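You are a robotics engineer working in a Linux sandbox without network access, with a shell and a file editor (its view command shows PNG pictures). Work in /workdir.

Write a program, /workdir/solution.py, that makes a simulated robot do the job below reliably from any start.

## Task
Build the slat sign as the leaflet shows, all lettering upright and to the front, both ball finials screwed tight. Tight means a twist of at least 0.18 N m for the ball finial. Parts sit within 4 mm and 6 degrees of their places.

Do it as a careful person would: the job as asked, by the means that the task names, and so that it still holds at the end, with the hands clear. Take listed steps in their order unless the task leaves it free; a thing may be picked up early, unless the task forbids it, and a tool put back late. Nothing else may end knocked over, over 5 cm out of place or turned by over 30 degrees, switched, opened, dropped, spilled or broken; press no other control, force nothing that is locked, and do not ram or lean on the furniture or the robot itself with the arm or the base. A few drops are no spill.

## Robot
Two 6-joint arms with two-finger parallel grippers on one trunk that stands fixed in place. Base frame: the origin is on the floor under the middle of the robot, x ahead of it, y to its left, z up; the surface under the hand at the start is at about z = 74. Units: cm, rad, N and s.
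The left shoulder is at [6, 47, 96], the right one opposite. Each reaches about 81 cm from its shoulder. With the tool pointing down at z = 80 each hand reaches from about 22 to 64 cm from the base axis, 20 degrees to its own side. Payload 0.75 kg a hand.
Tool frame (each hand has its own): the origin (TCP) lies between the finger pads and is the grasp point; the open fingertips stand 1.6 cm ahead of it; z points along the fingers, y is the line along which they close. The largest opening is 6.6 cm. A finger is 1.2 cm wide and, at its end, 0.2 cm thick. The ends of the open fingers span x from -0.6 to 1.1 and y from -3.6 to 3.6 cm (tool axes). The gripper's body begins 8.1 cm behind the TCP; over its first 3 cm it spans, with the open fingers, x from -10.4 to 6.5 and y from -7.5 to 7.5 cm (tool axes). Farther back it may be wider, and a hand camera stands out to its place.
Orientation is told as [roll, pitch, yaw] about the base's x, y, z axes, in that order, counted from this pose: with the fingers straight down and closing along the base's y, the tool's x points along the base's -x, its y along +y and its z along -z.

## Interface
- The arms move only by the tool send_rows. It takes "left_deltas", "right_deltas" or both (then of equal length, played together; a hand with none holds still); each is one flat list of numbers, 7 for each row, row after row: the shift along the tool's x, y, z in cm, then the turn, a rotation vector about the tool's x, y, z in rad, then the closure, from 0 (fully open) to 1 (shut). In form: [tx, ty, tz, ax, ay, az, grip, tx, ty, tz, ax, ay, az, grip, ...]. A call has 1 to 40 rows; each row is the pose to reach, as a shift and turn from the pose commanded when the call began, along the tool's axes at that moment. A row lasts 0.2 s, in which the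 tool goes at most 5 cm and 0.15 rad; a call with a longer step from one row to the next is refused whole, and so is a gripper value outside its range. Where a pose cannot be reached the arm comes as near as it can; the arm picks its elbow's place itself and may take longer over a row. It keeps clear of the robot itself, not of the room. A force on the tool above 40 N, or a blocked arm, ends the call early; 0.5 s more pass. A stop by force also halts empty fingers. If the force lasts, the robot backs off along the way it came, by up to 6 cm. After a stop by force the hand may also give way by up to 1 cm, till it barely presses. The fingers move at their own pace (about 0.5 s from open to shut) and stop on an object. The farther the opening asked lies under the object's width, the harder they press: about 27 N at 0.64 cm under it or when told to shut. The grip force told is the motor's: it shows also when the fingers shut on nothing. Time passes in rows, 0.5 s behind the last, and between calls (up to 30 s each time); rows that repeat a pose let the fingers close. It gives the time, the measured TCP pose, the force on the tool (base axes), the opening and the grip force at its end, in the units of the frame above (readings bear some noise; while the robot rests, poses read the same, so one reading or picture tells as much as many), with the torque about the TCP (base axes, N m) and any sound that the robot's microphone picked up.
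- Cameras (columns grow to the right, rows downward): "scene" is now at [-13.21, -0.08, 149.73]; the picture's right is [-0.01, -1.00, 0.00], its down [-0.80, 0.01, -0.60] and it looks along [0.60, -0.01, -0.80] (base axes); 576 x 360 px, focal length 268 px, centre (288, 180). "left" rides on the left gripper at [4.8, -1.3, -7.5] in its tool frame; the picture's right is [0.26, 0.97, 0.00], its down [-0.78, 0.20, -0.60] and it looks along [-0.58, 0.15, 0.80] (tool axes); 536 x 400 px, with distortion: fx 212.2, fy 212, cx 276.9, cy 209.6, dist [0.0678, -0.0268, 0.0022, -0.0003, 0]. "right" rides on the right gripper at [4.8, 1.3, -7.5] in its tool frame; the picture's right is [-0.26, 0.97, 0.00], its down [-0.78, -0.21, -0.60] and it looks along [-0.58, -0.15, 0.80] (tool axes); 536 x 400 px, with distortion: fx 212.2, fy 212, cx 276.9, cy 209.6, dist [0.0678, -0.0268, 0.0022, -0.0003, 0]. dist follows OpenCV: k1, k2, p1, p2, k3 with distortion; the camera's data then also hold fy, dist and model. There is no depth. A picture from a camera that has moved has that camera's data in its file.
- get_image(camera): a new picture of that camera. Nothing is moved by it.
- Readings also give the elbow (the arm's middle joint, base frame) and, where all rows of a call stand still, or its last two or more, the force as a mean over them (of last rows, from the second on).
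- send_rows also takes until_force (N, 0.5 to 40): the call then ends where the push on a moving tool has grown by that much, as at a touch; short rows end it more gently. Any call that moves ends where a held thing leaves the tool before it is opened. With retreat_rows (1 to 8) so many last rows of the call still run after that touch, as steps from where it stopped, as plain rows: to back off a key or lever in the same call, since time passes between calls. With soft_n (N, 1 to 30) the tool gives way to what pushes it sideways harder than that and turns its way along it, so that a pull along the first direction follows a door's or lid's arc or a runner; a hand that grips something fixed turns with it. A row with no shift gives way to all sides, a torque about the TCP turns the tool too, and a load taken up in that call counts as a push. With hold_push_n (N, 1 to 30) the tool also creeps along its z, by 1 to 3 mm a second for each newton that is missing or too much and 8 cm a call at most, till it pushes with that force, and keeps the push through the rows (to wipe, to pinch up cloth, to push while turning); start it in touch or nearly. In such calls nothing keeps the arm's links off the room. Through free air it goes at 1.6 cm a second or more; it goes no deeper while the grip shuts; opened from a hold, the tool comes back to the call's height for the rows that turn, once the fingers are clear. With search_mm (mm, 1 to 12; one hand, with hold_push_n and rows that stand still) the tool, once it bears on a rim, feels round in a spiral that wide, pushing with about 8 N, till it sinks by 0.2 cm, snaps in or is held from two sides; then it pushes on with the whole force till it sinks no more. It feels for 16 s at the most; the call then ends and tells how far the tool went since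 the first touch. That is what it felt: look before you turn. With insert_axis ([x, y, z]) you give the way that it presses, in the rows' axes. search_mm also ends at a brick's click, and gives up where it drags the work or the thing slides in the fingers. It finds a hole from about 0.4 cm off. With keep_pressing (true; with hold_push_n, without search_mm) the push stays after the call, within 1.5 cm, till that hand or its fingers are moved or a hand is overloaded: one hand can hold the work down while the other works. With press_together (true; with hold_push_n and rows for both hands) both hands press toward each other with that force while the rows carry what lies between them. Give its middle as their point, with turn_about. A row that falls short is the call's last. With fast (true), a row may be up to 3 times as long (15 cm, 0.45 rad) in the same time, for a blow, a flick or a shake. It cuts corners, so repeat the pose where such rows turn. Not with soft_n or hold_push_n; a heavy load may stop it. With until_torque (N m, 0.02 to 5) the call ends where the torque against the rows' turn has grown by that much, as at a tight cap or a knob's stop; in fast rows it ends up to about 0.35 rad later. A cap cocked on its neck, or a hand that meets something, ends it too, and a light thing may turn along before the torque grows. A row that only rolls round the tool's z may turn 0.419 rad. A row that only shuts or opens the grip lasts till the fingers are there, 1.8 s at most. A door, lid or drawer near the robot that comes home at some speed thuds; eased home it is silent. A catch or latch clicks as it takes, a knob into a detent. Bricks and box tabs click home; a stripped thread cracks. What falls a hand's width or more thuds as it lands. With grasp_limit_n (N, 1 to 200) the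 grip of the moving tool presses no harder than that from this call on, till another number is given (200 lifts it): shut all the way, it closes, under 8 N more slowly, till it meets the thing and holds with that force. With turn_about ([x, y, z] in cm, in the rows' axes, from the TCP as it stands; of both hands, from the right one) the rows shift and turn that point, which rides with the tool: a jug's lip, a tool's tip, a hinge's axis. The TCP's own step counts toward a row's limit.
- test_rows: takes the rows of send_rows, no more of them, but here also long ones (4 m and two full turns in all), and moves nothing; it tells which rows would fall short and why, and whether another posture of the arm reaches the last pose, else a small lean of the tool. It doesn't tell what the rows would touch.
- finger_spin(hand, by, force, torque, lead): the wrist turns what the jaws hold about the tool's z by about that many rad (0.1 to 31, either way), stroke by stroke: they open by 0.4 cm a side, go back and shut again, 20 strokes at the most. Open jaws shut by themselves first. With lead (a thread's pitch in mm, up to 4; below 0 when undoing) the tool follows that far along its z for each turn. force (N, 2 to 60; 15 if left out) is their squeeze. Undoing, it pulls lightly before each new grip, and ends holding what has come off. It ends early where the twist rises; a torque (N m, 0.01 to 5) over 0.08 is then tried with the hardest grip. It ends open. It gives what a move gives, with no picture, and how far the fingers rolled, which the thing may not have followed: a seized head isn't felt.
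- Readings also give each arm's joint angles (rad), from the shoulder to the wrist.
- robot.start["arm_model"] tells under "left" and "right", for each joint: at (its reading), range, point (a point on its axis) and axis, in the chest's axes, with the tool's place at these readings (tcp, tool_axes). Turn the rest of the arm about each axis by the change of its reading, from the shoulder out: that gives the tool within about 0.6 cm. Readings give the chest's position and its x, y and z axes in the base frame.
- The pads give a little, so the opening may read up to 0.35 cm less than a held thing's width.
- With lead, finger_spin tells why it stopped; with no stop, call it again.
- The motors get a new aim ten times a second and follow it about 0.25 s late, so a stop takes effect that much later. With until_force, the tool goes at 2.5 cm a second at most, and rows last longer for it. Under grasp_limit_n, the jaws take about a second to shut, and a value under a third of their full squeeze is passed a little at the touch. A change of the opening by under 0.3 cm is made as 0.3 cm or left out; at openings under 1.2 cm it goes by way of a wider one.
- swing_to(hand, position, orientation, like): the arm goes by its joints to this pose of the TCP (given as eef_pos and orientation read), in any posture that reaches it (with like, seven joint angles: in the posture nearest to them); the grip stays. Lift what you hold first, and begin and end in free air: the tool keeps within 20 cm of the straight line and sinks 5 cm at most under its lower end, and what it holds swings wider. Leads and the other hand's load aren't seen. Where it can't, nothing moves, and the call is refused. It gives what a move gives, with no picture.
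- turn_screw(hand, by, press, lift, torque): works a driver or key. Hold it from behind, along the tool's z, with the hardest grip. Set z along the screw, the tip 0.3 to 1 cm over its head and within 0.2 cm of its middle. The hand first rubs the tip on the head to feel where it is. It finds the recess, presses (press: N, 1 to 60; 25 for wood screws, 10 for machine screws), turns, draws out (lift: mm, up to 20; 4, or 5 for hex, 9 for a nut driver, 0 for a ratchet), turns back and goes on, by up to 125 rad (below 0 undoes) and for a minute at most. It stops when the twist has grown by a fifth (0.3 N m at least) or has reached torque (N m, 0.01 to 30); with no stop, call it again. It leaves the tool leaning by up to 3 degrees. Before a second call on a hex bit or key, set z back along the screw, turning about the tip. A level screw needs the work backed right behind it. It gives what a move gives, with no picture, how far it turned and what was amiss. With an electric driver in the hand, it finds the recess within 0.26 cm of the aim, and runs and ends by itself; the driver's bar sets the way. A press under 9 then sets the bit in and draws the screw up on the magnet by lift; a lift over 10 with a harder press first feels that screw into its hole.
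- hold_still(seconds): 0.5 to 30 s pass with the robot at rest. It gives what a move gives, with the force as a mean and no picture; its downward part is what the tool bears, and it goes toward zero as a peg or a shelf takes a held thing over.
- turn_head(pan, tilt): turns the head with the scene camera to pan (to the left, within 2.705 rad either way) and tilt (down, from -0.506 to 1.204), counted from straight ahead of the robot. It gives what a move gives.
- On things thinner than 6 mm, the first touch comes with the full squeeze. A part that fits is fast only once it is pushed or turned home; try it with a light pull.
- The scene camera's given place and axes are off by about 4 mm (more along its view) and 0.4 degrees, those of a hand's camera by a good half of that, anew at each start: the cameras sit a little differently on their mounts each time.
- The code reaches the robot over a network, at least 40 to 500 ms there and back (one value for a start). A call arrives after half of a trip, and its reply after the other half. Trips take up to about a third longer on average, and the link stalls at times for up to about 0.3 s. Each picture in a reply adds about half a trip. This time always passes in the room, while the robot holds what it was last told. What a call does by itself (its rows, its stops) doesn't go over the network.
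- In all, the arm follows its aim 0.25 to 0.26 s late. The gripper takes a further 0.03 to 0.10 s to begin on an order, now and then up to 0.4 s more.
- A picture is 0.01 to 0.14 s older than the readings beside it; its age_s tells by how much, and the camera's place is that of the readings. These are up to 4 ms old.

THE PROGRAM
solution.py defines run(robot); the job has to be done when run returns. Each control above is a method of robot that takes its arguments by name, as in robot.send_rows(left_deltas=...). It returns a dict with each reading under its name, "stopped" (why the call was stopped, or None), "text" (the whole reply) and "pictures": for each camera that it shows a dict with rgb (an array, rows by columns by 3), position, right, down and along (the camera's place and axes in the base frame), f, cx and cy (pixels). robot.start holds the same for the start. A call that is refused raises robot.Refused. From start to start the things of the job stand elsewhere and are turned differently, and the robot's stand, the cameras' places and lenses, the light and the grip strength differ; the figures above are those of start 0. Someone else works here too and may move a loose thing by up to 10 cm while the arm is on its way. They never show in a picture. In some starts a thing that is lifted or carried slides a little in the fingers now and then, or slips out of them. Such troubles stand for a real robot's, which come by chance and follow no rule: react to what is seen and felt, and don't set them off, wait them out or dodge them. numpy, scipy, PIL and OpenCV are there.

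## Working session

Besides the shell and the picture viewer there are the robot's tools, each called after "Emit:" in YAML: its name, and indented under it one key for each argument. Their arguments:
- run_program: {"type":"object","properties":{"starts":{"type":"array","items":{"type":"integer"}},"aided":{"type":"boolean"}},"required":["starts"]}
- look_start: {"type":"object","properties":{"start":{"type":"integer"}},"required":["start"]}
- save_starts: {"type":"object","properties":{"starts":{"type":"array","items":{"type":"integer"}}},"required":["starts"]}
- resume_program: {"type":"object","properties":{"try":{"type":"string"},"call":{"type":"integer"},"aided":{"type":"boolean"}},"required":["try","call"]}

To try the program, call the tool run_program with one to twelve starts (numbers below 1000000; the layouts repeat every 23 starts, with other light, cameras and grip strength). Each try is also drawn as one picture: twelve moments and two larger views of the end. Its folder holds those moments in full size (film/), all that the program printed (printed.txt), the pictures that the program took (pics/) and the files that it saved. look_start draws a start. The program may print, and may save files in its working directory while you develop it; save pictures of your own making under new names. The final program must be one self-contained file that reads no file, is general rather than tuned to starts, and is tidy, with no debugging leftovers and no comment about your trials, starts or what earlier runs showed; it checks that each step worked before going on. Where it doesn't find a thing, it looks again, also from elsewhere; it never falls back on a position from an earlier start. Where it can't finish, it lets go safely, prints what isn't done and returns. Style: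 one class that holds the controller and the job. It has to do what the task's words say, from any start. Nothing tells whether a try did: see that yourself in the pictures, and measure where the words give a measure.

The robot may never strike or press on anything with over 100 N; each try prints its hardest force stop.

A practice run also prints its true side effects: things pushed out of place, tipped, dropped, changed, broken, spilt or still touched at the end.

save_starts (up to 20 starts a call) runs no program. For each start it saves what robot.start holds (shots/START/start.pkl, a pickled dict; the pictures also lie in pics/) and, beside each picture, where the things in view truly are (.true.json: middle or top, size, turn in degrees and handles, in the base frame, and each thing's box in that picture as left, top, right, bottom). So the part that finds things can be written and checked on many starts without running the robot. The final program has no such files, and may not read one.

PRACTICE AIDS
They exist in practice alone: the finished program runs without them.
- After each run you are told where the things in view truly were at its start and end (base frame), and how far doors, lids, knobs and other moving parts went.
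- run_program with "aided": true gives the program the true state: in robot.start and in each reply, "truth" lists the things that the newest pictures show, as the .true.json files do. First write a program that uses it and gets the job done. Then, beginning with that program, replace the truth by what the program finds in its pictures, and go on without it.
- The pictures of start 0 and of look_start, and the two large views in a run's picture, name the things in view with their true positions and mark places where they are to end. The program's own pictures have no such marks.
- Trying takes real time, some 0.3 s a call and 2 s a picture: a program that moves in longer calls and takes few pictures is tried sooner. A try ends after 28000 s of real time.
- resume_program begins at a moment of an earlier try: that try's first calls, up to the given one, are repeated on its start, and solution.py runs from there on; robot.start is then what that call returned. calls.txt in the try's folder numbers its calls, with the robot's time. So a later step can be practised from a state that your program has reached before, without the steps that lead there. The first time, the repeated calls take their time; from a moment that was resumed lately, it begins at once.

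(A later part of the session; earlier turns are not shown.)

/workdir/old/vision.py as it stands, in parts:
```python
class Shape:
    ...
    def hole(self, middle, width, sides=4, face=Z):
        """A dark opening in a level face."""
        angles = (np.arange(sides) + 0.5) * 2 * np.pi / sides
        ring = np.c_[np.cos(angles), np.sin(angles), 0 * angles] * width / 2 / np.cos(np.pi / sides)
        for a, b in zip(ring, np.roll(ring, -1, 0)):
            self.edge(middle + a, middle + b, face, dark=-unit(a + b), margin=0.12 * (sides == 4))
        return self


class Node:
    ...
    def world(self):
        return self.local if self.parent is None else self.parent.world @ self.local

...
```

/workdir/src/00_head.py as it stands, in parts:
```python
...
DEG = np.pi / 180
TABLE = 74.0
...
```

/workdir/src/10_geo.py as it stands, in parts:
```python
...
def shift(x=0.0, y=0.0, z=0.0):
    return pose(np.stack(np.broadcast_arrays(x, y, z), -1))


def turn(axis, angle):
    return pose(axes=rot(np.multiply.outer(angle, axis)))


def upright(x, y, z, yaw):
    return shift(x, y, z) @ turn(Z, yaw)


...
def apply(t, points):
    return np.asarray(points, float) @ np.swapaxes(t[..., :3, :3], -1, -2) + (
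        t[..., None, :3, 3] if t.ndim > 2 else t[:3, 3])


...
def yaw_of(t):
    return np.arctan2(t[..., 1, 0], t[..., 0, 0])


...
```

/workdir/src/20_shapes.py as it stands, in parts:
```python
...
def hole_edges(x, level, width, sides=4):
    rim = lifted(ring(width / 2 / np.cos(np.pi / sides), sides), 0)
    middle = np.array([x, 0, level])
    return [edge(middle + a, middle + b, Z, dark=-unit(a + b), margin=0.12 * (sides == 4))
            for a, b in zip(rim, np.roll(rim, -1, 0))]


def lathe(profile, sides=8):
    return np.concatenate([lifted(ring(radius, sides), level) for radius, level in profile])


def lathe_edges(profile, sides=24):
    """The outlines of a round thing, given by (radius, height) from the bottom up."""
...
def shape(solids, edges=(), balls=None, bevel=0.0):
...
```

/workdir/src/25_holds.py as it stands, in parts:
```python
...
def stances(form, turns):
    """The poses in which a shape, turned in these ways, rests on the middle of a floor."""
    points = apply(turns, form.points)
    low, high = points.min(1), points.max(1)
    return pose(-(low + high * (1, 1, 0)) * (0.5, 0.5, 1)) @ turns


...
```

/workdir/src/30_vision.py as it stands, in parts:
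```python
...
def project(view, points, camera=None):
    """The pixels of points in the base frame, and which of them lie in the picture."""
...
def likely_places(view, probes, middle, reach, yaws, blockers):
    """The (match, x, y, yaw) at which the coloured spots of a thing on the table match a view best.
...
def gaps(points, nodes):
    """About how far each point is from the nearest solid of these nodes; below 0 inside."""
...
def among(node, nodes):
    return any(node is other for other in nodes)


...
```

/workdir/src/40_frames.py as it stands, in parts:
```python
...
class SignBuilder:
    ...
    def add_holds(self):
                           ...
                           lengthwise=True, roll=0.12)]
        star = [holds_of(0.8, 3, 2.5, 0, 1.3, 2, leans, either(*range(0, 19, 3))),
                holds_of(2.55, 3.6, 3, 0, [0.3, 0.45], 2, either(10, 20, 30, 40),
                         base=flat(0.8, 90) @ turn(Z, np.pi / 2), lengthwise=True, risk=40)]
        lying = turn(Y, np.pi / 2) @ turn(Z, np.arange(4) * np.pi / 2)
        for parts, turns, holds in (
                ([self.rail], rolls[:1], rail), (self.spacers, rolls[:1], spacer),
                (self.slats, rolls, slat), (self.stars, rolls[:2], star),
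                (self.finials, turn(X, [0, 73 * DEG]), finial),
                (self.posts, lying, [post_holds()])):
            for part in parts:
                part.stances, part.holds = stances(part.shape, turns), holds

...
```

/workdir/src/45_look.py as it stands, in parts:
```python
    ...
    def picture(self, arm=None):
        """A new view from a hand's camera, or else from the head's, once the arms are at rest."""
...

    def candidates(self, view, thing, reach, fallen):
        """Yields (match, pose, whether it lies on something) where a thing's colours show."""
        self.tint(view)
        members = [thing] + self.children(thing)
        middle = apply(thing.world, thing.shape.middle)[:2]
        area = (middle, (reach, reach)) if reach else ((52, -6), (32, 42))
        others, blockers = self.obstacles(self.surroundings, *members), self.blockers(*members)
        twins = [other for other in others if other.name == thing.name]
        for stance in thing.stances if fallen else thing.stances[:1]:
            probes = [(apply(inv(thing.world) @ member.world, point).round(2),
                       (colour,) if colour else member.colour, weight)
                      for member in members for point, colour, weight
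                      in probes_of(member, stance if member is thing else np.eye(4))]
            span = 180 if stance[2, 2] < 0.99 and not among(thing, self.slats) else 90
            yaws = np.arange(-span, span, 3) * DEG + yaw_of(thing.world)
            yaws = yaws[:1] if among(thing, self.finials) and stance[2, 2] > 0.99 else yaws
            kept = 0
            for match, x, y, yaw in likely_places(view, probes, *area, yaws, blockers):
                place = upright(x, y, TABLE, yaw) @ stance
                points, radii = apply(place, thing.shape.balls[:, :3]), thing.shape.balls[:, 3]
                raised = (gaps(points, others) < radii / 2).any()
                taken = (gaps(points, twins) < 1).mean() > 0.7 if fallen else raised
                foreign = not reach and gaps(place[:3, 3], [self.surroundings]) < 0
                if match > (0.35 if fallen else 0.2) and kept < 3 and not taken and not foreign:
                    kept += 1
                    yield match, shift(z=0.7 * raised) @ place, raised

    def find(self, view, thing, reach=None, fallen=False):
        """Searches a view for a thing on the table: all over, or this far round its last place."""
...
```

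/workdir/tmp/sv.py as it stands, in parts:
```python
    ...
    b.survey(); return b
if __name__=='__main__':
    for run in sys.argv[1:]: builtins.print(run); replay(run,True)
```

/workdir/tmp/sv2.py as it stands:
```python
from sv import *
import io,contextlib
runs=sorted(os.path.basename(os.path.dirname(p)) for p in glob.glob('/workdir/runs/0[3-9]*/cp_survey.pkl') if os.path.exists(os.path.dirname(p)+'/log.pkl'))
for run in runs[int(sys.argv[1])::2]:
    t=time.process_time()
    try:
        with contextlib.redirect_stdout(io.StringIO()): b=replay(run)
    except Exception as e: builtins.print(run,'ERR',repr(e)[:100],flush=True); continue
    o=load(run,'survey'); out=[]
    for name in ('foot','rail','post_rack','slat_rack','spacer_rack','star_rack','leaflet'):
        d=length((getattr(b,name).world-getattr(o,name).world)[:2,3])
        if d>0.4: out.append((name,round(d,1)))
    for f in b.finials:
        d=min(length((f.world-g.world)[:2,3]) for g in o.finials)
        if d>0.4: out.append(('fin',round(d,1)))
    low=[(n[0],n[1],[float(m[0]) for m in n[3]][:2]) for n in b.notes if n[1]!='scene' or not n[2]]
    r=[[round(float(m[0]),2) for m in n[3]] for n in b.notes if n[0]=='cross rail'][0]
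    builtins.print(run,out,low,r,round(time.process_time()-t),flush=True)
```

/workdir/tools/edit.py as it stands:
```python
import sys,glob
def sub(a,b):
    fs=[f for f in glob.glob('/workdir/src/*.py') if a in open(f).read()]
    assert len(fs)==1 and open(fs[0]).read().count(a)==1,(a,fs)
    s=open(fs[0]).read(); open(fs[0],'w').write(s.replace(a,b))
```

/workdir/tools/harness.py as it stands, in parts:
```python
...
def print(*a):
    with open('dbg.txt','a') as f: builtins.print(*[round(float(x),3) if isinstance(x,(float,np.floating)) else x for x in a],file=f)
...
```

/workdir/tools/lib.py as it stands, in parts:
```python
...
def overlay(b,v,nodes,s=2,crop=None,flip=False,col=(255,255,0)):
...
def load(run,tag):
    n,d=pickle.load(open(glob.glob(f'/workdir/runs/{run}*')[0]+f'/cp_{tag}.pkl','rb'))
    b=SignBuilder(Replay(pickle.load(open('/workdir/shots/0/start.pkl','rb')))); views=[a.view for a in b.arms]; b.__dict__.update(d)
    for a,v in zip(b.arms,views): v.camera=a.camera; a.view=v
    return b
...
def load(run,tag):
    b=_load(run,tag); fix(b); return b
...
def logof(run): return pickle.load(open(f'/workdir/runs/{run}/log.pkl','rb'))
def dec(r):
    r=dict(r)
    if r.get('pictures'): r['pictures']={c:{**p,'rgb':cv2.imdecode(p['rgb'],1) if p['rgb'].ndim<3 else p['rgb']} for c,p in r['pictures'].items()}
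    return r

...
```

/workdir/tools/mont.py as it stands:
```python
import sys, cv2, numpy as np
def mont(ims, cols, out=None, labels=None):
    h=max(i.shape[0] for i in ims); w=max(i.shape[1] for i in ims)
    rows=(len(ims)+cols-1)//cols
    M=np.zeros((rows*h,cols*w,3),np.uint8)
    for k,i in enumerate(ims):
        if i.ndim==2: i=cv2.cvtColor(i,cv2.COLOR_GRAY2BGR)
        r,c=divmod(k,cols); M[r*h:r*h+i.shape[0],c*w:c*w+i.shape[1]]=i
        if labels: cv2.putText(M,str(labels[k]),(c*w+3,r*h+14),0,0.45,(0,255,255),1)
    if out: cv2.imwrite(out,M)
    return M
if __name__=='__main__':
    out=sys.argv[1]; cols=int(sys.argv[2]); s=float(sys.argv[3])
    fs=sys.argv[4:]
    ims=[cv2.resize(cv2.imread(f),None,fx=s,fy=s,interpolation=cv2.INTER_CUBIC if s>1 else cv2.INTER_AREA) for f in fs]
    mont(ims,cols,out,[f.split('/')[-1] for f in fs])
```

```bash
cd /workdir; sed -n '374,500p' runs/056_start115/dbg.txt | grep -v "option\|vantage\|suspect" | cut -c1-190; echo; sed -n '385,410p' runs/056_start121/dbg.txt | cut -c1-190
```

```text
after [-0.04 -0.    0.05  0.05  0.07 -0.32]
== checkpoint 13 call 892 cpu 153
plan finial left [-0.15  0.    0.75  0.    3.14  0.  ] 0.0
# 897 near finial 11 (1, array([0.76]), array([26]))
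# 900 NOT SEEN finial 4.5 (0, array([0.02]), array([29]))
# 900 TROUBLE the finial is not where it was
== checkpoint trouble900 call 900 cpu 154
# 908 sought finial [41.7  24.47 74.78  0.69 -1.37 -1.85] None
plan finial right [-0.13 -0.31  0.78  2.43  1.62 -0.43] 1.396
# 913 near finial 11 (0, array([0.73]), array([38]))
# 916 near finial 4.5 (0, array([0.7]), array([44]))
take finial right short [ 0.02 -0.11 -0.02] width 2.58 32.9
# 924 held 2.56 [ 0.1   0.02  0.09  0.03  0.02 -0.  ] (2, array([0.77]), array([52]))
# 927 seen 3 [[0.06, -0.14, 4.45]] [0.44 0.73 0.81] (1, array([0.76, 0.84, 0.8 ]), array([ 57,  42, 101]))
# 931 seen 3 [[0.11, -0.39, 4.38]] [0.44 1.09 0.62] (2, array([0.73, 0.78, 0.49]), array([ 38,  63, 137]))
# 940 seen 3 [[-0.05, 0.18, 0.63]] [0.35 0.66 0.62] (2, array([0.79, 0.71, 0.78]), array([ 55,  64, 108]))
# 942 seen 3 [[-0.11, 0.03, 0.61]] [0.38 0.87 0.48] (1, array([0.71, 0.69, 0.45]), array([62, 56, 70]))
# 942 TROUBLE a move is out of reach
== checkpoint trouble942 call 942 cpu 159
# 954 sought foot [28.52 -0.05 74.    0.   -0.   -1.47] None
set finial [ 38. -44.  74. -90.] [ 37.86 -44.06  74.   -90.  ]
# 963 TROUBLE a part lay askew in the hand
== checkpoint trouble963 call 963 cpu 162
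# 973 sought finial [ 37.83 -44.    74.     0.    -0.    -1.57] None
plan finial right [-0.31  0.13  0.78 -2.97  0.59  0.52] 1.435
# 977 near finial 11 (0, array([0.71]), array([38]))
# 980 near finial 4.5 (0, array([0.7]), array([44]))
take finial right short [-0.07 -0.03 -0.04] width 2.46 32.2
# 987 held 2.45 [ 0.05 -0.01  0.05  0.   -0.01  0.  ] (1, array([0.68]), array([53]))
# 991 seen 3 [[-0.09, -0.07, 3.3]] [0.7  0.42 0.79] (1, array([0.73, 0.87, 0.8 ]), array([ 53,  53, 113]))
# 995 seen 3 [[-0.33, 0.06, 3.1]] [0.64 0.81 0.45] (2, array([0.82, 0.81, 0.88]), array([ 35, 107, 285]))
# 995 TROUBLE a move is out of reach
== checkpoint trouble995 call 995 cpu 166
# 1007 sought foot [28.54 -0.07 74.    0.   -0.   -1.47] None
set finial [ 44. -44.  74. 150.] [ 43.92 -44.01  74.   149.51]
# 1016 TROUBLE a part lay askew in the hand
== checkpoint trouble1016 call 1016 cpu 168
# 1026 sought finial [ 43.85 -44.04  74.     0.    -0.     2.61] None
plan finial right [-0.31  0.13  0.78 -2.97  0.59  0.52] 1.397
# 1030 near finial 11 (0, array([0.82]), array([38]))
# 1033 near finial 4.5 (0, array([0.76]), array([44]))
take finial right short [ 0.06 -0.12 -0.01] width 2.46 33.2
# 1041 held 2.46 [ 0.08  0.01  0.02  0.13  0.01 -0.  ] (3, array([0.74]), array([56]))
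# 1045 seen 3 [[-0.1, 0.18, 4.41]] [0.77 0.41 0.79] (1, array([0.74, 0.78, 0.76]), array([58, 35, 83]))
# 1049 seen 3 [[-0.33, 0.12, 4.31]] [0.96 0.39 0.5 ] (1, array([0.79, 0.67, 0.8 ]), array([31, 34, 66]))
# 1053 seen 3 [[0.25, -0.03, 0.48]] [0.72 0.32 0.54] (2, array([0.81, 0.79, 0.74]), array([58, 51, 96]))
# 1055 seen 3 [[0.12, 0.02, 0.46]] [0.84 0.35 0.4 ] (1, array([0.73, 0.77, 0.56]), array([52, 27, 65]))
# 1061 seen 3 [[0.12, -0.04, 0.63]] [0.76 0.32 0.56] (1, array([0.8 , 0.8 , 0.72]), array([ 56,  52, 100]))
# 1063 seen 3 [[-0.01, 0.01, 0.6]] [0.85 0.34 0.43] (1, array([0.75, 0.74, 0.63]), array([54, 29, 66]))
# 1066 seen 3 [[0.02, 0.02, 0.74]] [0.47 0.52 0.33] (1, array([0.79, 0.76, 0.84]), array([ 43, 160, 287]))
# 1076 seen 3 [[0.18, 0.05, 0.66]] [0.69 0.32 0.57] (2, array([0.77, 0.69, 0.7 ]), array([52, 43, 93]))
# 1078 seen 3 [[0.12, 0.06, 0.62]] [0.45 0.49 0.32] (2, array([0.73, 0.77, 0.85]), array([ 42, 161, 289]))
# 1088 seen 3 [[-0.02, -0.06, 0.52]] [0.62 0.27 0.5 ] (0, array([0.71, 0.69, 0.74]), array([52, 45, 91]))
# 1090 seen 3 [[-0.05, -0.06, 0.52]] [0.41 0.48 0.31] (1, array([0.74, 0.8 , 0.85]), array([ 41, 158, 289]))
# 1093 seen 3 [[0.0, 0.05, 0.75]] [0.55 0.25 0.34] (2, array([0.69, 0.63, 0.72]), array([52, 42, 87]))
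# 1095 seen 3 [[-0.04, 0.07, 0.81]] [0.4  0.47 0.3 ] (1, array([0.72, 0.79, 0.85]), array([ 42, 161, 288]))
# 1105 seen 3 [[-0.02, 0.07, 0.69]] [0.58 0.25 0.46] (0, array([0.68, 0.66, 0.7 ]), array([52, 38, 85]))
# 1107 seen 3 [[-0.03, 0.06, 0.67]] [0.38 0.45 0.28] (1, array([0.73, 0.8 , 0.85]), array([ 41, 161, 288]))
   path [ 0.09 -0.07 -0.19] [2.7, 6.1, 1.5]
# 1110 seen 3 [[-0.03, -0.06, -0.03]] [0.62 0.9  0.32] (2, array([0.77, 0.78, 0.77]), array([ 41, 152, 281]))
in 1 [0.33]
down [-4.0, -10.2, -5.1] [[-0.0, -0.09, 0.33]]
# 1113 seen 3 [[-0.03, -0.02, 0.07]] [0.72 0.32 0.65] (2, array([0.76, 0.64, 0.74]), array([51, 37, 82]))
home [[-0.03, -0.06, 0.07]]
after [-0.01 -0.01  0.03 -0.15 -0.03  0.  ]
== checkpoint on13 call 1119 cpu 183
take post right short [-0.01 -0.08 -0.06] width 2.34 32.8
# 1136 regrip [0.01 0.1  0.09] 2.53 0.64 (2, array([0.81, 0.19, 0.88]), array([27,  1, 40]))
   stroke 0.039 0.104 -2.887  [ 0.01 -0.01 -0.01]
# 1162 regrip [ 0.04  0.04 -0.08] 2.6 0.605 (1, array([0.78, 0.56, 0.86]), array([38,  3, 41]))
   stroke 0.029 0.103 -2.894  [-0.05 -0.04  0.  ]
# 1186 regrip [0.01 0.1  0.05] 2.53 0.552 (1, array([0.79, 0.48, 0.85]), array([39,  2, 41]))
   stroke 0.016 0.103 -2.892  [ 0.   -0.03 -0.01]
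# 1210 regrip [-0.05 -0.02  0.16] 2.55 0.474 (1, array([0.8 , 0.42, 0.81]), array([39,  2, 43]))
   stroke 0.041 0.104 -2.893  [-0.   -0.01  0.  ]
# 1234 regrip [-0.1  -0.05  0.11] 2.55 0.367 (2, array([0.78, 0.45, 0.84]), array([39,  2, 41]))
   stroke 0.029 0.104 -2.897  [ 0.03 -0.01 -0.  ]
# 1258 regrip [-0.09 -0.01  0.04] 2.55 0.266 (5, array([0.8 , 0.37, 0.81]), array([39,  4, 48]))
   stroke 0.021 0.103 -2.894  [ 0.03 -0.01 -0.  ]
# 1282 regrip [-0.22 -0.08  0.03] 2.55 0.188 (2, array([0.8 , 0.44, 0.82]), array([39,  4, 51]))
   stroke 0.262 0.103 -1.069 [-0.03 -0.04 -0.05 -0.01 -0.03  0.01 -0.01 -0.02  0.02  0.    0.01  0.08  0.12  0.18  0.24  0.28] [ 0.01  0.09 -0.01]
== checkpoint 14 call 1302 cpu 186
plan finial left [-0.   -0.57  0.86  1.93  1.93 -0.52] 3.422
plan finial left [-0.   -0.78  0.98  1.82  1.82 -0.66] 7.955
plan finial left [-0.   -0.57  0.86  1.93  1.93 -0.52] 3.422
plan finial left [-0.   -0.57  0.86  1.93  1.93 -0.52] 3.422
plan finial left [-0.   -0.57  0.86  1.93  1.93 -0.52] 3.422
plan finial left [-0.   -0.57  0.86  1.93  1.93 -0.52] 3.422
plan finial left [-0.   -0.78  0.98  1.82  1.82 -0.66] 7.955
plan finial left [-0.   -0.57  0.86  1.93  1.93 -0.52] 3.422
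plan finial left [-0.   -0.57  0.86  1.93  1.93 -0.52] 3.422
plan finial left [-0.   -0.78  0.98  1.82  1.82 -0.66] 7.955
# 1302 TROUBLE no hand can take the finial
== checkpoint trouble1302 call 1302 cpu 186
# 1311 sought finial [27.5   8.75 97.88 -0.01 -0.01 -1.46] post
plan finial left [-0.   -0.78  0.98  1.82  1.82 -0.66] 9.094
plan finial left [-0.   -0.78  0.98  1.82  1.82 -0.66] 19.398
plan finial left [-0.   -0.57  0.86  1.93  1.93 -0.52] 4.685
plan finial left [-0.   -0.78  0.98  1.82  1.82 -0.66] 9.094
plan finial left [-0.   -0.57  0.86  1.93  1.93 -0.52] 4.685
plan finial left [-0.   -0.57  0.86  1.93  1.93 -0.52] 4.685
plan finial left [-0.   -1.14  1.32  1.58  1.58 -0.91] 15.364
plan finial left [-0.   -0.57  0.86  1.93  1.93 -0.52] 4.685
plan finial left [-0.   -0.57  0.86  1.93  1.93 -0.52] 4.685
plan finial left [-0.   -1.14  1.32  1.58  1.58 -0.91] 14.507

   path [-0.05  0.14 -0.12] [3.4, -5.4, 5.0]
   path [-0.04  0.11 -0.12] [2.3, -5.2, 3.4]
   path [-0.09  0.2  -0.41] [3.9, -8.7, 3.4]
   path [-0.1   0.17 -0.38] [3.4, -9.2, 3.7]
   path [-0.05  0.21 -0.22] [4.6, -7.8, 3.3]
   path [-0.15  0.21 -0.72] [2.9, -6.1, 7.9]
   suspect ['grasp'] [130  87 231] [0.44 0.57 0.78] [0.87 0.57 0.78] [array([ 0.35,  0.05, -0.27,  0.01, -0.31,  0.  ])]
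# 966 seen 3 [[0.86, 0.16, -0.4], [-0.16, -0.09, 5.37]] [1.69 0.71 0.94] (2, array([0.87, 0.58, 0.78]), array([ 88,  92, 232]))
in 0 [ 3.5  -2.27]
vantage [1.07 5.14] [2, 0, 70, 180, 14]
# 971 seen 3 [[1.61, 0.34, 6.83], [0.65, 0.27, 12.42]] [0.59 0.93 0.36] (18, array([0.93, 0.73, 0.65]), array([ 57, 145,  80]))
# 971 TROUBLE a move is out of reach
== checkpoint trouble971 call 971 cpu 161
# 984 sought foot [27.71 -0.53 74.   -0.    0.   -1.47] None
set red slat [ 28.  32.  74. -60.] [ 27.58  32.22  74.   -61.02]
# 993 TROUBLE a part lay askew in the hand
== checkpoint trouble993 call 993 cpu 165
# 1003 sought red slat [27.66 32.04 74.    0.   -0.   -1.06] None
plan red slat left [0.   0.   1.7  0.   3.14 0.  ] 0.6
# 1007 near red slat 11 (0, array([0.77]), array([33]))
# 1010 near red slat 4.5 (0, array([0.73]), array([54]))
take red slat left short [ 0.07 -0.21  0.05] width 0.68 32.8
# 1016 held 0.68 [ 0.25  0.    1.64  0.   -0.01  0.  ] (0, array([0.77]), array([42]))
# 1019 seen 1 [[-0.02, -0.06, 9.57], [-0.07, -0.08, 10.91]] [3.98 3.08 2.18] (0, array([0.81, 0.23, 0.59]), array([42,  0,  3]))
vantage [1.83 3.3 ] [1, 20, 70, 180, 14]
# 1024 seen 3 [[-0.2, -0.17, 9.65], [-0.25, -0.18, 10.94]] [2.19 1.46 0.56] (2, array([0.66, 0.68, 0.67]), array([ 58, 137, 130]))
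```

```bash
cd /workdir; sed -n '378,392p' runs/056_start115/dbg.txt | cut -c1-150; python tools/mont.py tmp/a.jpg 2 0.6 runs/056_start115/v0897.jpg runs/056_start115/v0900.jpg runs/056_start115/v0908.jpg runs/056_start115/film/11*.png
```

```text
# 900 NOT SEEN finial 4.5 (0, array([0.02]), array([29]))
# 900 TROUBLE the finial is not where it was
== checkpoint trouble900 call 900 cpu 154
   option 0.88 0.438 False [40.03 25.76 74.    0.   -0.   -2.09]
   option 0.959 0.406 False [41.87 24.82 74.78  0.8  -1.24 -1.68]
   option 0.575 0.407 False [38.35 25.16 74.78  0.88  1.15  1.55]
   option 0.464 0.437 False [39.46 23.73 74.78  0.3   1.69  2.29]
# 908 sought finial [41.7  24.47 74.78  0.69 -1.37 -1.85] None
plan finial right [-0.13 -0.31  0.78  2.43  1.62 -0.43] 1.396
# 913 near finial 11 (0, array([0.73]), array([38]))
# 916 near finial 4.5 (0, array([0.7]), array([44]))
take finial right short [ 0.02 -0.11 -0.02] width 2.58 32.9
# 924 held 2.56 [ 0.1   0.02  0.09  0.03  0.02 -0.  ] (2, array([0.77]), array([52]))
# 927 seen 3 [[0.06, -0.14, 4.45]] [0.44 0.73 0.81] (1, array([0.76, 0.84, 0.8 ]), array([ 57,  42, 101]))
vantage [0.91 1.04] [1, 260, 55, 180, 14]
```

View /workdir/tmp/a.jpg

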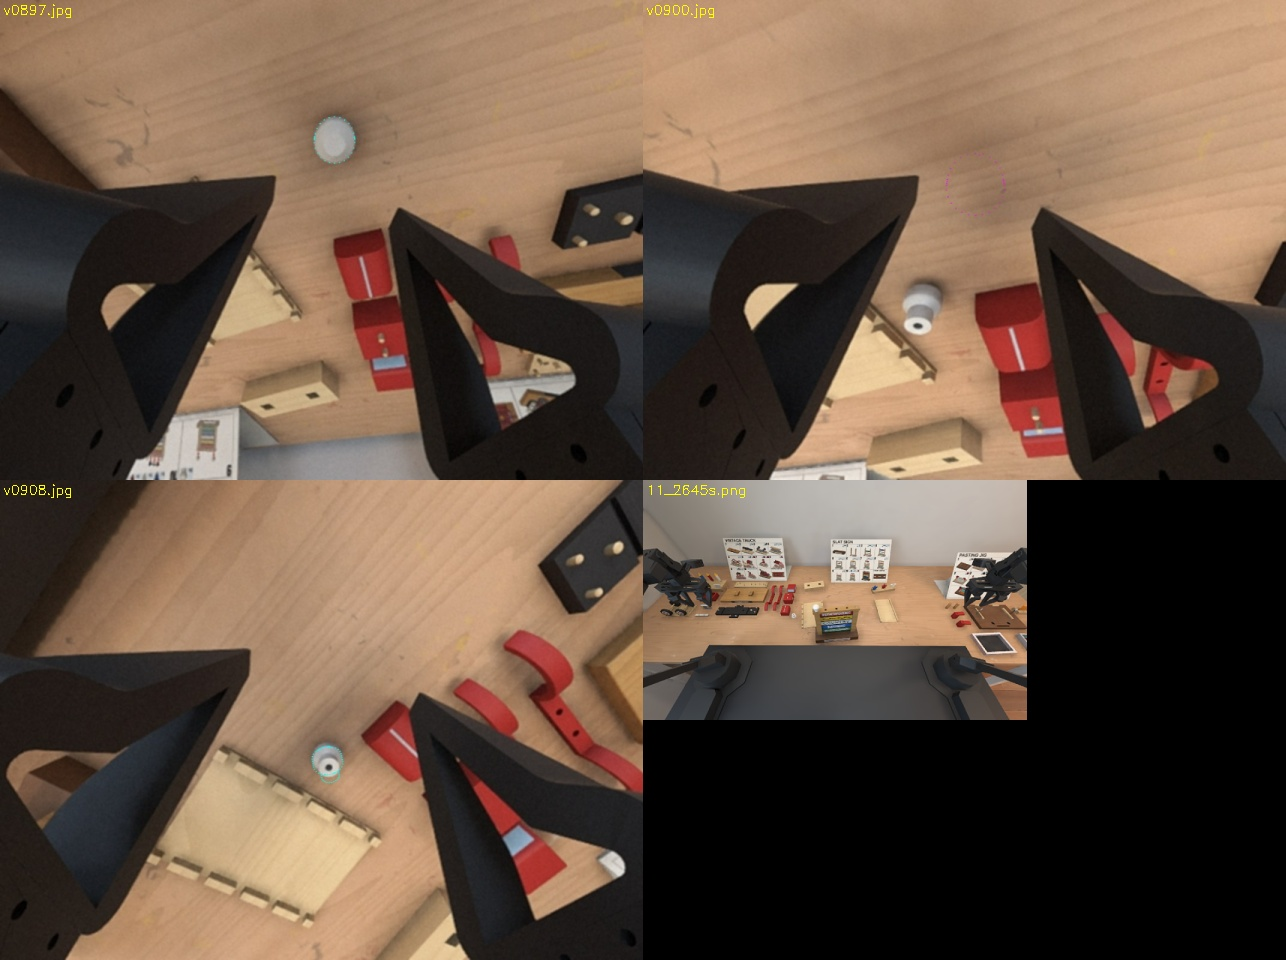

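```bash
cd /workdir; sed -n '/^def finial_shape/,/^def [a-z]/p' src/20_shapes*; grep -n "BALL" src/00_head*; ls runs/056_start115/pics | grep -v json | tail -12 | tr '\n' ' '; python - <<'E'
import sys; sys.path.insert(0,'/workdir/tools')
from lib import *
L=logof('056_start115'); ims=[]
for n,c in ((900,(232,256)),(908,(273,236))):
    r=dec(L[n][2]); p,=r['pictures'].values(); im=p['rgb'][:,:,::-1]
    ims.append(cv2.resize(im[c[1]-40:c[1]+40,c[0]-40:c[0]+40],None,fx=7,fy=7,interpolation=cv2.INTER_CUBIC)); print(p['position'],p['along'])
cv2.imwrite('tmp/a.jpg',np.hstack(ims))
E
cat tmp/o0.txt tmp/o1.txt | wc -l
```

```text
def finial_shape():
    neck, ball = [(0.88, 0), (0.88, 1.05)], [(0.88, 1.05), (1.41, 1.61), (1.39, 2.58), (0.7, 3.2)]
    return shape([lathe(neck), lathe(ball)], lathe_edges(neck) + lathe_edges(ball),
                 balls=[(0, 0, 0.85, 0.85), (0, 0, 2, 1.4)])


def star_shape():
44:BALL, STROKE, MOST_IDLE, TIGHT, AMPLE_TWIST = 2.3 * Z, 5.6, 0.12, 0.18, 0.26
943_left.png 946_left.png 951_right.png 956_right.png 961_left.png 964_left.png 972_left.png 978_right.png 981_right.png 989_right.png 992_right.png 996_left.png [27.   33.57 88.04] [ 0.58 -0.17 -0.8 ]
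[32.16 32.12 97.48] [ 0.26 -0.17 -0.95]
24
```

View /workdir/tmp/a.jpg

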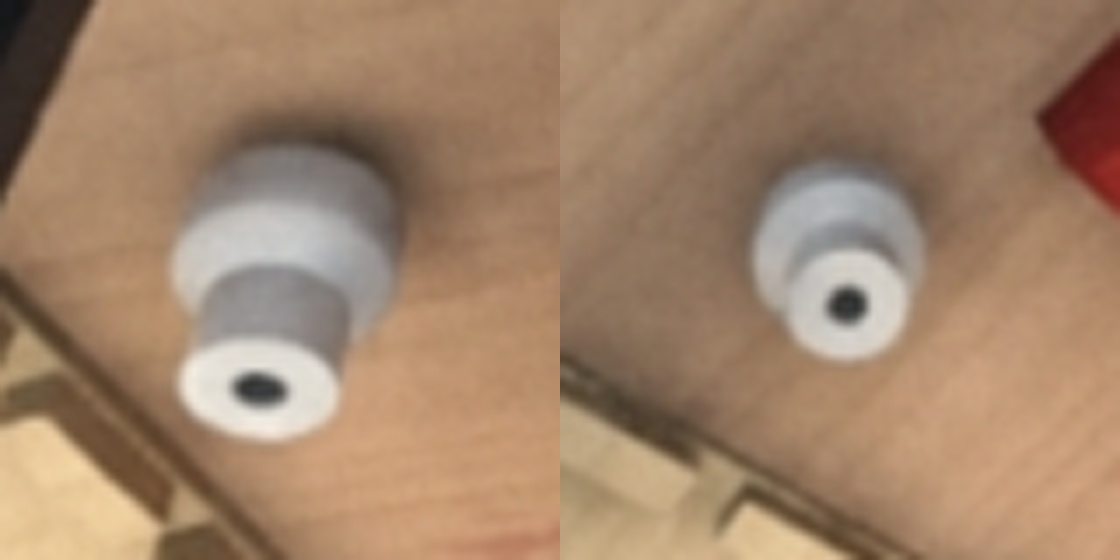

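```bash
cd /workdir; grep -H -A12 "TROUBLE the finial \(is not where\|slipped\)" runs/*/dbg.txt | grep "TROUBLE\|sought" | cut -c1-140 | head -40; cat tmp/o0.txt tmp/o1.txt | sort | cut -c1-200
```

```text
runs/041_start7/dbg.txt:# 44 TROUBLE the finial is not where it was
runs/041_start7/dbg.txt-# 48 sought finial [ 36.13 -11.23  74.    -0.    -0.    -0.  ] None
runs/041_start7/dbg.txt-# 52 sought foot [ 57.21 -12.36  74.    -0.    -0.    -0.67] None
runs/045_start7/dbg.txt:# 1122 TROUBLE the finial is not where it was
runs/045_start7/dbg.txt-# 1126 sought finial [ 50.44 -18.08  74.    -0.    -0.    -3.14] None
runs/056_start115/dbg.txt:# 900 TROUBLE the finial is not where it was
runs/056_start115/dbg.txt-# 908 sought finial [41.7  24.47 74.78  0.69 -1.37 -1.85] None
038_start1 [] [] [0.61, 0.5, 0.41] 35
038_start2 [('fin', np.float64(0.6))] [] [0.59, 0.52, 0.52] 35
038_start3 [('fin', np.float64(0.6))] [('finial', 'scene', [0.9300000071525574]), ('finial', 'left', [0.800000011920929]), ('finial', 'left', [0.9399999976158142, 0.8399999737739563])] [0.62, 0.52, 0.
038_start4 [('fin', np.float64(0.6))] [] [0.81, 0.51, 0.45] 75
040_start1 [('foot', np.float64(11.2)), ('rail', np.float64(31.0)), ('post_rack', np.float64(10.1)), ('slat_rack', np.float64(10.0)), ('spacer_rack', np.float64(17.1)), ('star_rack', np.float64(8.1)),
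040_start11 [] [] [0.58, 0.49, 0.48] 44
040_start12 [('slat_rack', np.float64(4.1))] [] [0.78, 0.57, 0.54] 44
040_start13 [('fin', np.float64(0.7))] [] [0.73, 0.54, 0.51] 45
040_start14 [('slat_rack', np.float64(3.9)), ('fin', np.float64(0.6))] [('finial', 'scene', [0.9800000190734863, 0.800000011920929]), ('finial', 'left', []), ('finial', 'left', [0.949999988079071, 0.8
040_start15 [] [] [0.68, 0.49, 0.47] 60
040_start2 [] [('finial', 'scene', [0.8600000143051147, 0.800000011920929]), ('finial', 'left', [0.6000000238418579, 0.6000000238418579]), ('finial', 'left', [0.9100000262260437, 0.8600000143051147])]
040_start5 [('slat_rack', np.float64(3.9)), ('fin', np.float64(1.0))] [('finial', 'scene', [0.9399999976158142, 0.9300000071525574]), ('finial', 'scene', [0.9399999976158142, 0.9300000071525574]), ('f
040_start6 [] [] [0.61, 0.47, 0.47] 44
040_start7 [] [] [0.7, 0.51, 0.47] 41
040_start8 [('fin', np.float64(8.5))] [] [0.6, 0.41, 0.4] 48
040_start9 [] [('finial', 'scene', [0.8700000047683716, 0.800000011920929]), ('finial', 'left', [0.9900000095367432])] [0.64, 0.52, 0.5] 51
041_start1 [('foot', np.float64(5.6)), ('rail', np.float64(27.8)), ('post_rack', np.float64(0.7)), ('slat_rack', np.float64(5.1)), ('spacer_rack', np.float64(2.5)), ('star_rack', np.float64(5.0)), ('l
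041_start11 [('spacer_rack', np.float64(0.5))] [] [0.58, 0.49, 0.48] 58
041_start12 [] [] [0.8, 0.6, 0.54] 55
041_start14 [('fin', np.float64(0.6))] [('finial', 'scene', [0.9800000190734863, 0.8199999928474426]), ('finial', 'left', []), ('finial', 'left', [0.949999988079071, 0.8399999737739563])] [0.58, 0.49,
041_start16 [] [('finial', 'scene', [0.9399999976158142, 0.800000011920929]), ('finial', 'left', [0.7300000190734863, 0.6800000071525574])] [0.66, 0.5, 0.49] 53
041_start18 [] [] [0.62, 0.5, 0.44] 44
041_start19 [] [] [0.66, 0.48, 0.44] 44
041_start2 [('fin', np.float64(0.5))] [] [0.59, 0.52, 0.51] 42
041_start5 [('fin', np.float64(0.9)), ('fin', np.float64(1.0))] [('finial', 'scene', [0.9599999785423279, 0.9300000071525574]), ('finial', 'scene', [0.9599999785423279, 0.9300000071525574]), ('finial'
041_start7 [('fin', np.float64(0.8))] [('finial', 'scene', [0.8500000238418579, 0.7799999713897705]), ('finial', 'left', [0.5799999833106995]), ('finial', 'left', [0.800000011920929, 0.800000011920929
```

```bash
cd /workdir; sed -n '/^def hole_edges/,/^def [a-z]/p;/^def lathe_edges/,/^def [a-z]/p;/^def edge(/,/^def [a-z]/p;/^def shape/,/^def [a-z]/p' src/20_shapes*;  sed -n '/^def marks_of/,/^def [a-z]/p' src/30_vision*; grep -h -B8 "sought finial" runs/048_start94/dbg.txt | cut -c1-120 | head -30
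```

```text
def edge(a, b, face, other=None, dark=(0, 0, 0), smooth=False, margin=0.12):
    """Points on an edge between two faces.

    `dark` points to its darker side, if that is known. A smooth edge shows only as an outline.
    """
    a, b = np.array(a, float), np.array(b, float)
    span = max(length(b - a) - 2 * margin, length(b - a) / 3)
    count = max(1, round(span / 0.25))
    rows = np.zeros((count, 6, 3))
    rows[:, 0] = (a + b) / 2 + np.outer((np.arange(count) + 0.5) / count - 0.5, unit(b - a) * span)
    rows[:, 1:] = (unit(b - a), unit(face), unit(face if other is None else other), dark,
                   (span / count, smooth, 0))
    return rows


def lifted(outline, level, axis=2):
def hole_edges(x, level, width, sides=4):
    rim = lifted(ring(width / 2 / np.cos(np.pi / sides), sides), 0)
    middle = np.array([x, 0, level])
    return [edge(middle + a, middle + b, Z, dark=-unit(a + b), margin=0.12 * (sides == 4))
            for a, b in zip(rim, np.roll(rim, -1, 0))]


def lathe(profile, sides=8):
def lathe_edges(profile, sides=24):
    """The outlines of a round thing, given by (radius, height) from the bottom up."""
    rims = lathe(profile, sides).reshape(-1, sides, 3)
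    sideways = np.roll(rims, -1, 1) - rims
    faces = [np.tile(-Z, (sides, 1)), *np.cross(sideways[:-1], np.diff(rims, axis=0)),
             np.tile(Z, (sides, 1))]
    out = []
    for k, i in np.ndindex(len(rims), sides):
        point, below, above = rims[k, i], faces[k], faces[k + 1]
        out.append(edge(point, point + sideways[k, i], below[i], above[i], smooth=True, margin=0))
        if k + 1 < len(rims):
            out.append(edge(point, rims[k + 1, i], above[i - 1], above[i], smooth=True, margin=0))
    return out


def balls_in(points):
def shape(solids, edges=(), balls=None, bevel=0.0):
    points, edges = np.concatenate(solids), np.concatenate([np.zeros((0, 6, 3)), *edges])
    edges[:, 5, 2] = bevel * (1 - (edges[:, 2] * edges[:, 3]).sum(1)).clip(max=1)
    middle = (points.min(0) + points.max(0)) / 2
    planes = [planes_of(s) for s in solids]
    return SimpleNamespace(
        planes=np.concatenate(planes), counts=[len(p) for p in planes], points=points,
        middle=middle, radius=length(points - middle).max(), edges=edges,
        balls=np.concatenate([balls_in(s) for s in solids]) if balls is None else np.array(balls))


def foot_shape():
def marks_of(view, nodes, blockers):
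    """The edge points of these nodes that should show in a view."""
    edges = np.concatenate([node.shape.edges for node in nodes])
    owner = np.repeat(np.arange(len(nodes)), [len(node.shape.edges) for node in nodes])
    worlds = np.array([node.world for node in nodes])[owner]
    turned = np.einsum("nab,nkb->nka", worlds[:, :3, :3], edges[:, :5])
    points, eye = turned[:, 0] + worlds[:, :3, 3], view.camera.world[:3, 3]
    facing = np.einsum("na,nfa->nf", unit(eye - points), turned[:, 2:4])
    smooth = edges[:, 5, 1] > 0
    pixels, shown = project(view, points)
    shown &= np.where(smooth, facing.prod(1) < 0, facing.max(1) > 0.03)
    shown[shown] = ~hidden(eye, points[shown], blockers)
    along, darker = (project(view, points + 0.01 * turned[:, k])[0] - pixels for k in (1, 4))
    normals = unit(along) @ np.array([[0.0, 1], [-1, 0]])
    weights = np.minimum(1, length(along) * 100 * edges[:, 5, 0] / 3)
    weights *= np.where(smooth, 1, np.clip(np.abs(facing).min(1) / 0.2, 0.15, 1))
    totals = np.bincount(owner, weights * shown, len(nodes))
    variances = 0.6 ** 2 + (0.025 * view.focal[0] / length(points - eye)) ** 2
    variances *= (1 + totals / 60)[owner]
    fronts = edges[np.arange(len(edges)), 2 + np.abs(facing).argmax(1)]
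    local = edges[:, 0] - edges[:, 5, 2:] * fronts
    return SimpleNamespace(
        nodes=nodes, owner=owner[shown], local=local[shown], normals=normals[shown],
        weights=weights[shown], totals=totals, trust=(weights / variances)[shown],
        dark=np.sign((darker * normals).sum(1).round(6))[shown])


def trace(view, marks):
# 1201 regrip [-0.02  0.   -0.04] 2.51 0.73 (3, array([0.7 , 0.67, 0.67]), array([ 31,  25, 215]))
   stroke 0.023 0.05 2.871  [ 0.03  0.06 -0.  ]
# 1221 send_rows heard: thud
# 1296 TROUBLE a finial is not tight
== checkpoint trouble1296 call 1296 cpu 174
   option 0.807 0.358 False [23.76  2.26 74.    0.   -0.    0.71]
   option 0.917 0.347 False [22.08  0.93 74.58  0.55  1.5   2.03]
   option 0.635 0.28 True [ 33.32 -12.92  75.3    0.12   1.77   2.44]
# 1304 sought finial [21.96  1.01 74.09  0.52  1.52  2.04] None
# 1304 TROUBLE no hand can take the finial to its place
== checkpoint trouble1304 call 1304 cpu 175
   option 0.843 0.284 False [23.97  2.88 74.   -0.   -0.    0.89]
   option 0.946 0.294 False [21.52  1.81 74.24  0.85  1.19  1.6 ]
   option 0.664 0.307 False [23.51  0.37 74.92  0.24 -1.73 -2.34]
# 1311 sought finial [21.78  1.45 73.09  0.7   1.33  1.75] None
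# 1311 TROUBLE no hand can take the finial to its place
== checkpoint trouble1311 call 1311 cpu 176
   option 0.625 0.358 False [23.74  2.61 74.    0.    0.    0.55]
   option 0.847 0.299 False [22.11  1.22 74.39  0.66  1.4   1.89]
# 1318 sought finial [21.77  1.41 72.24  0.75  1.33  1.83] None
# 1318 TROUBLE no hand can take the finial to its place
== checkpoint trouble1318 call 1318 cpu 177
# 1325 sought finial [21.75  1.43 71.98  0.74  1.33  1.82] None
# 1325 TROUBLE no hand can take the finial to its place
== checkpoint trouble1325 call 1325 cpu 177
# 1332 sought finial [21.77  1.44 71.91  0.74  1.34  1.82] None
```

```bash
cd /workdir; python tools/mont.py tmp/a.jpg 2 0.6 runs/048_start94/v1304.jpg runs/048_start94/v1311.jpg;  cat tmp/o0.txt tmp/o1.txt | wc -l
```

```text
28
```

View /workdir/tmp/a.jpg

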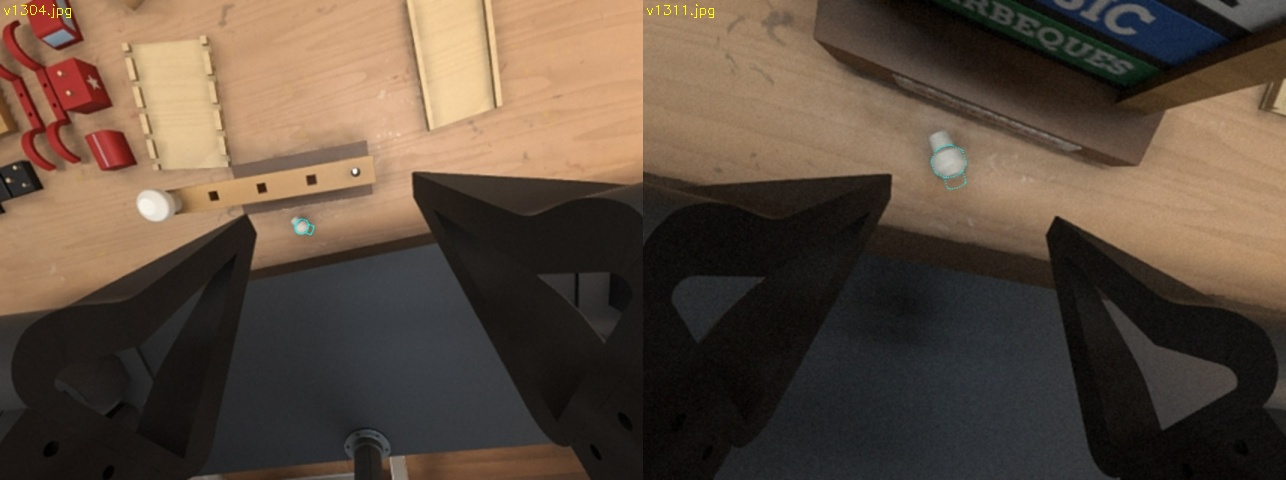

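```bash
cd /workdir; pkill -f sv2.py; cat tmp/o0.txt tmp/o1.txt | sort | tail -n +25 | cut -c1-120; cat > tmp/ed.py <<'E'
import sys; sys.path.insert(0,'/workdir/tools')
from edit import sub
sub("def hole_edges(x, level, width, sides=4):","def hole_edges(x, level, width, sides=4, face=Z):")
sub("middle + b, Z, dark=","middle + b, face, dark=")
sub("""    return shape([lathe(neck), lathe(ball)], lathe_edges(neck) + lathe_edges(ball),
                 balls=[(0, 0, 0.85, 0.85), (0, 0, 2, 1.4)])
""","""    edges = lathe_edges(neck) + lathe_edges(ball) + hole_edges(0, 0, 0.55, 10, -Z)
    return shape([lathe(neck), lathe(ball)], edges, balls=[(0, 0, 0.85, 0.85), (0, 0, 2, 1.4)])
""")
sub("(self.finials, turn(X, [0, 73 * DEG]), finial),","(self.finials, turn(X, np.array([0, 73, 90, 132, 180]) * DEG), finial),")
sub("""            span = 180 if stance[2, 2] < 0.99 and not among(thing, self.slats) else 90
            yaws = np.arange(-span, span, 3) * DEG + yaw_of(thing.world)
            yaws = yaws[:1] if among(thing, self.finials) and stance[2, 2] > 0.99 else yaws
            kept = 0
            for match, x, y, yaw in likely_places(view, probes, *area, yaws, blockers):
                place = upright(x, y, TABLE, yaw) @ stance
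                points, radii = apply(place, thing.shape.balls[:, :3]), thing.shape.balls[:, 3]
                raised = (gaps(points, others) < radii / 2).any()
                taken = (gaps(points, twins) < 1).mean() > 0.7 if fallen else raised
                foreign = not reach and gaps(place[:3, 3], [self.surroundings]) < 0
                if match > (0.35 if fallen else 0.2) and kept < 3 and not taken and not foreign:
                    kept += 1
                    yield match, shift(z=0.7 * raised) @ place, raised
""","""            kept = 0
            for match, x, y, yaw in likely_places(view, probes, *area, yaws, blockers):
                place = upright(x, y, TABLE, yaw) @ stance
                points, radii = apply(place, thing.shape.balls[:, :3]), thing.shape.balls[:, 3]
                raised = (gaps(points, others) < radii / 2).any()
                taken = (gaps(points, twins) < 1).mean() > 0.7 if fallen else raised
                foreign = not reach and gaps(place[:3, 3], [self.surroundings]) < 0
                if match > (0.35 if fallen else 0.2) and kept < 3 and not taken and not foreign:
                    kept += 1
                    yield match, shift(z=0.7 * raised) @ place, raised
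""")
sub("""        for stance in thing.stances if fallen else thing.stances[:1]:
            probes""","""        for stance, yaws in self.attitudes(thing, fallen):
            probes""")
sub("""    def candidates(self, view, thing, reach, fallen):""","""    def attitudes(self, thing, fallen):
        \"\"\"Yields the stances in which a thing is sought, each with a range of yaws.\"\"\"
        for stance in thing.stances if fallen else thing.stances[:1]:
            if among(thing, self.finials) and abs(stance[2, 2]) > 0.99:
                yield stance, np.zeros(1)
            elif stance[2, 2] > 0.99 or among(thing, self.slats):
                yield stance, np.arange(-90, 90, 3) * DEG + yaw_of(thing.world)
            else:
                yield from ((stance, yaws) for yaws in np.arange(0, 360, 3).reshape(6, -1) * DEG)

    def candidates(self, view, thing, reach, fallen):""")
E
python tmp/ed.py; cat > tmp/f1.py <<'E'
import sys; sys.path.insert(0,'/workdir/tools')
from lib import *
import lib,builtins,io,contextlib
def viewat(b,L,n,base=0):
    R=b.robot; n-=base; R.hold_still=lambda seconds: L[n-1][2]; R.get_image=lambda camera: dec(L[n][2])
    return b.picture({'scene':None,'left':b.left,'right':b.right}[L[n][1]['camera']])
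if __name__=='__main__':
  ims=[]
  for run,tag,n in (('048_start94','trouble1296',1304),('048_start94','trouble1296',1311),('048_start94','trouble1296',1318),('056_start115','trouble900',908),('056_start115','trouble900',900)):
    b=load(run,tag); L=logof(run); part=b.part; v=viewat(b,L,n); t=time.time()
    out=io.StringIO()
    with contextlib.redirect_stdout(out): ok=b.find(v,part,14,True)
    rows=sorted([l.split() for l in out.getvalue().splitlines() if 'option' in l],key=lambda l:-float(l[1])-float(l[2]))
    print(run,n,ok,part.world[:3,2],part.world[:3,3],b.shares,round(time.time()-t),len(rows),[(round(float(r[1]),2),round(float(r[2]),2)) for r in rows[:5]])
    c=project(v,apply(part.world,[[0,0,1.8]]))[0][0]; im=overlay(b,v,[part],6,(c[0]-28,c[1]-28,c[0]+28,c[1]+28)); ims.append(cv2.resize(im,(300,300)))
  cv2.imwrite('tmp/a.jpg',np.hstack(ims))
E
python tmp/f1.py
```

```text
041_start5 [('fin', np.float64(0.9)), ('fin', np.float64(1.0))] [('finial', 'scene', [0.9599999785423279, 0.930000007152
041_start7 [('fin', np.float64(0.8))] [('finial', 'scene', [0.8500000238418579, 0.7799999713897705]), ('finial', 'left',
041_start8 [('fin', np.float64(8.5))] [] [0.6, 0.41, 0.4] 42
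041_start9 [] [('finial', 'scene', [0.8600000143051147, 0.800000011920929]), ('finial', 'left', [0.9900000095367432, 0.4
045_start1 [] [] [0.6, 0.49, 0.42] 43
045_start10 [] [] [0.6, 0.53, 0.5] 45
048_start94 1304 True [0.05 0.95 0.29] [23.38  0.69 74.78] (0, array([0.5]), array([18])) 3 43 [(0.89, 0.43), (0.88, 0.44), (0.9, 0.41), (0.91, 0.4), (0.9, 0.41)]
048_start94 1311 True [-0.8  -0.52  0.29] [24.89  3.69 74.78] (0, array([0.57]), array([46])) 5 58 [(0.94, 0.52), (0.94, 0.37), (0.93, 0.36), (0.94, 0.35), (0.94, 0.32)]
048_start94 1318 True [-0.83 -0.55 -0.  ] [25.26  3.58 75.3 ] (1, array([0.53]), array([35])) 5 60 [(0.82, 0.39), (0.83, 0.38), (0.85, 0.33), (0.82, 0.35), (0.82, 0.35)]
056_start115 908 True [ 0. -0. -1.] [40.04 25.75 77.2 ] (0, array([0.63]), array([46])) 3 45 [(0.94, 0.61), (0.95, 0.46), (0.95, 0.45), (0.95, 0.44), (0.96, 0.43)]
056_start115 900 True [ 0.  0. -1.] [40.07 25.78 77.2 ] (0, array([0.73]), array([56])) 4 59 [(0.92, 0.69), (0.99, 0.57), (0.97, 0.5), (1.0, 0.46), (0.78, 0.68)]
```

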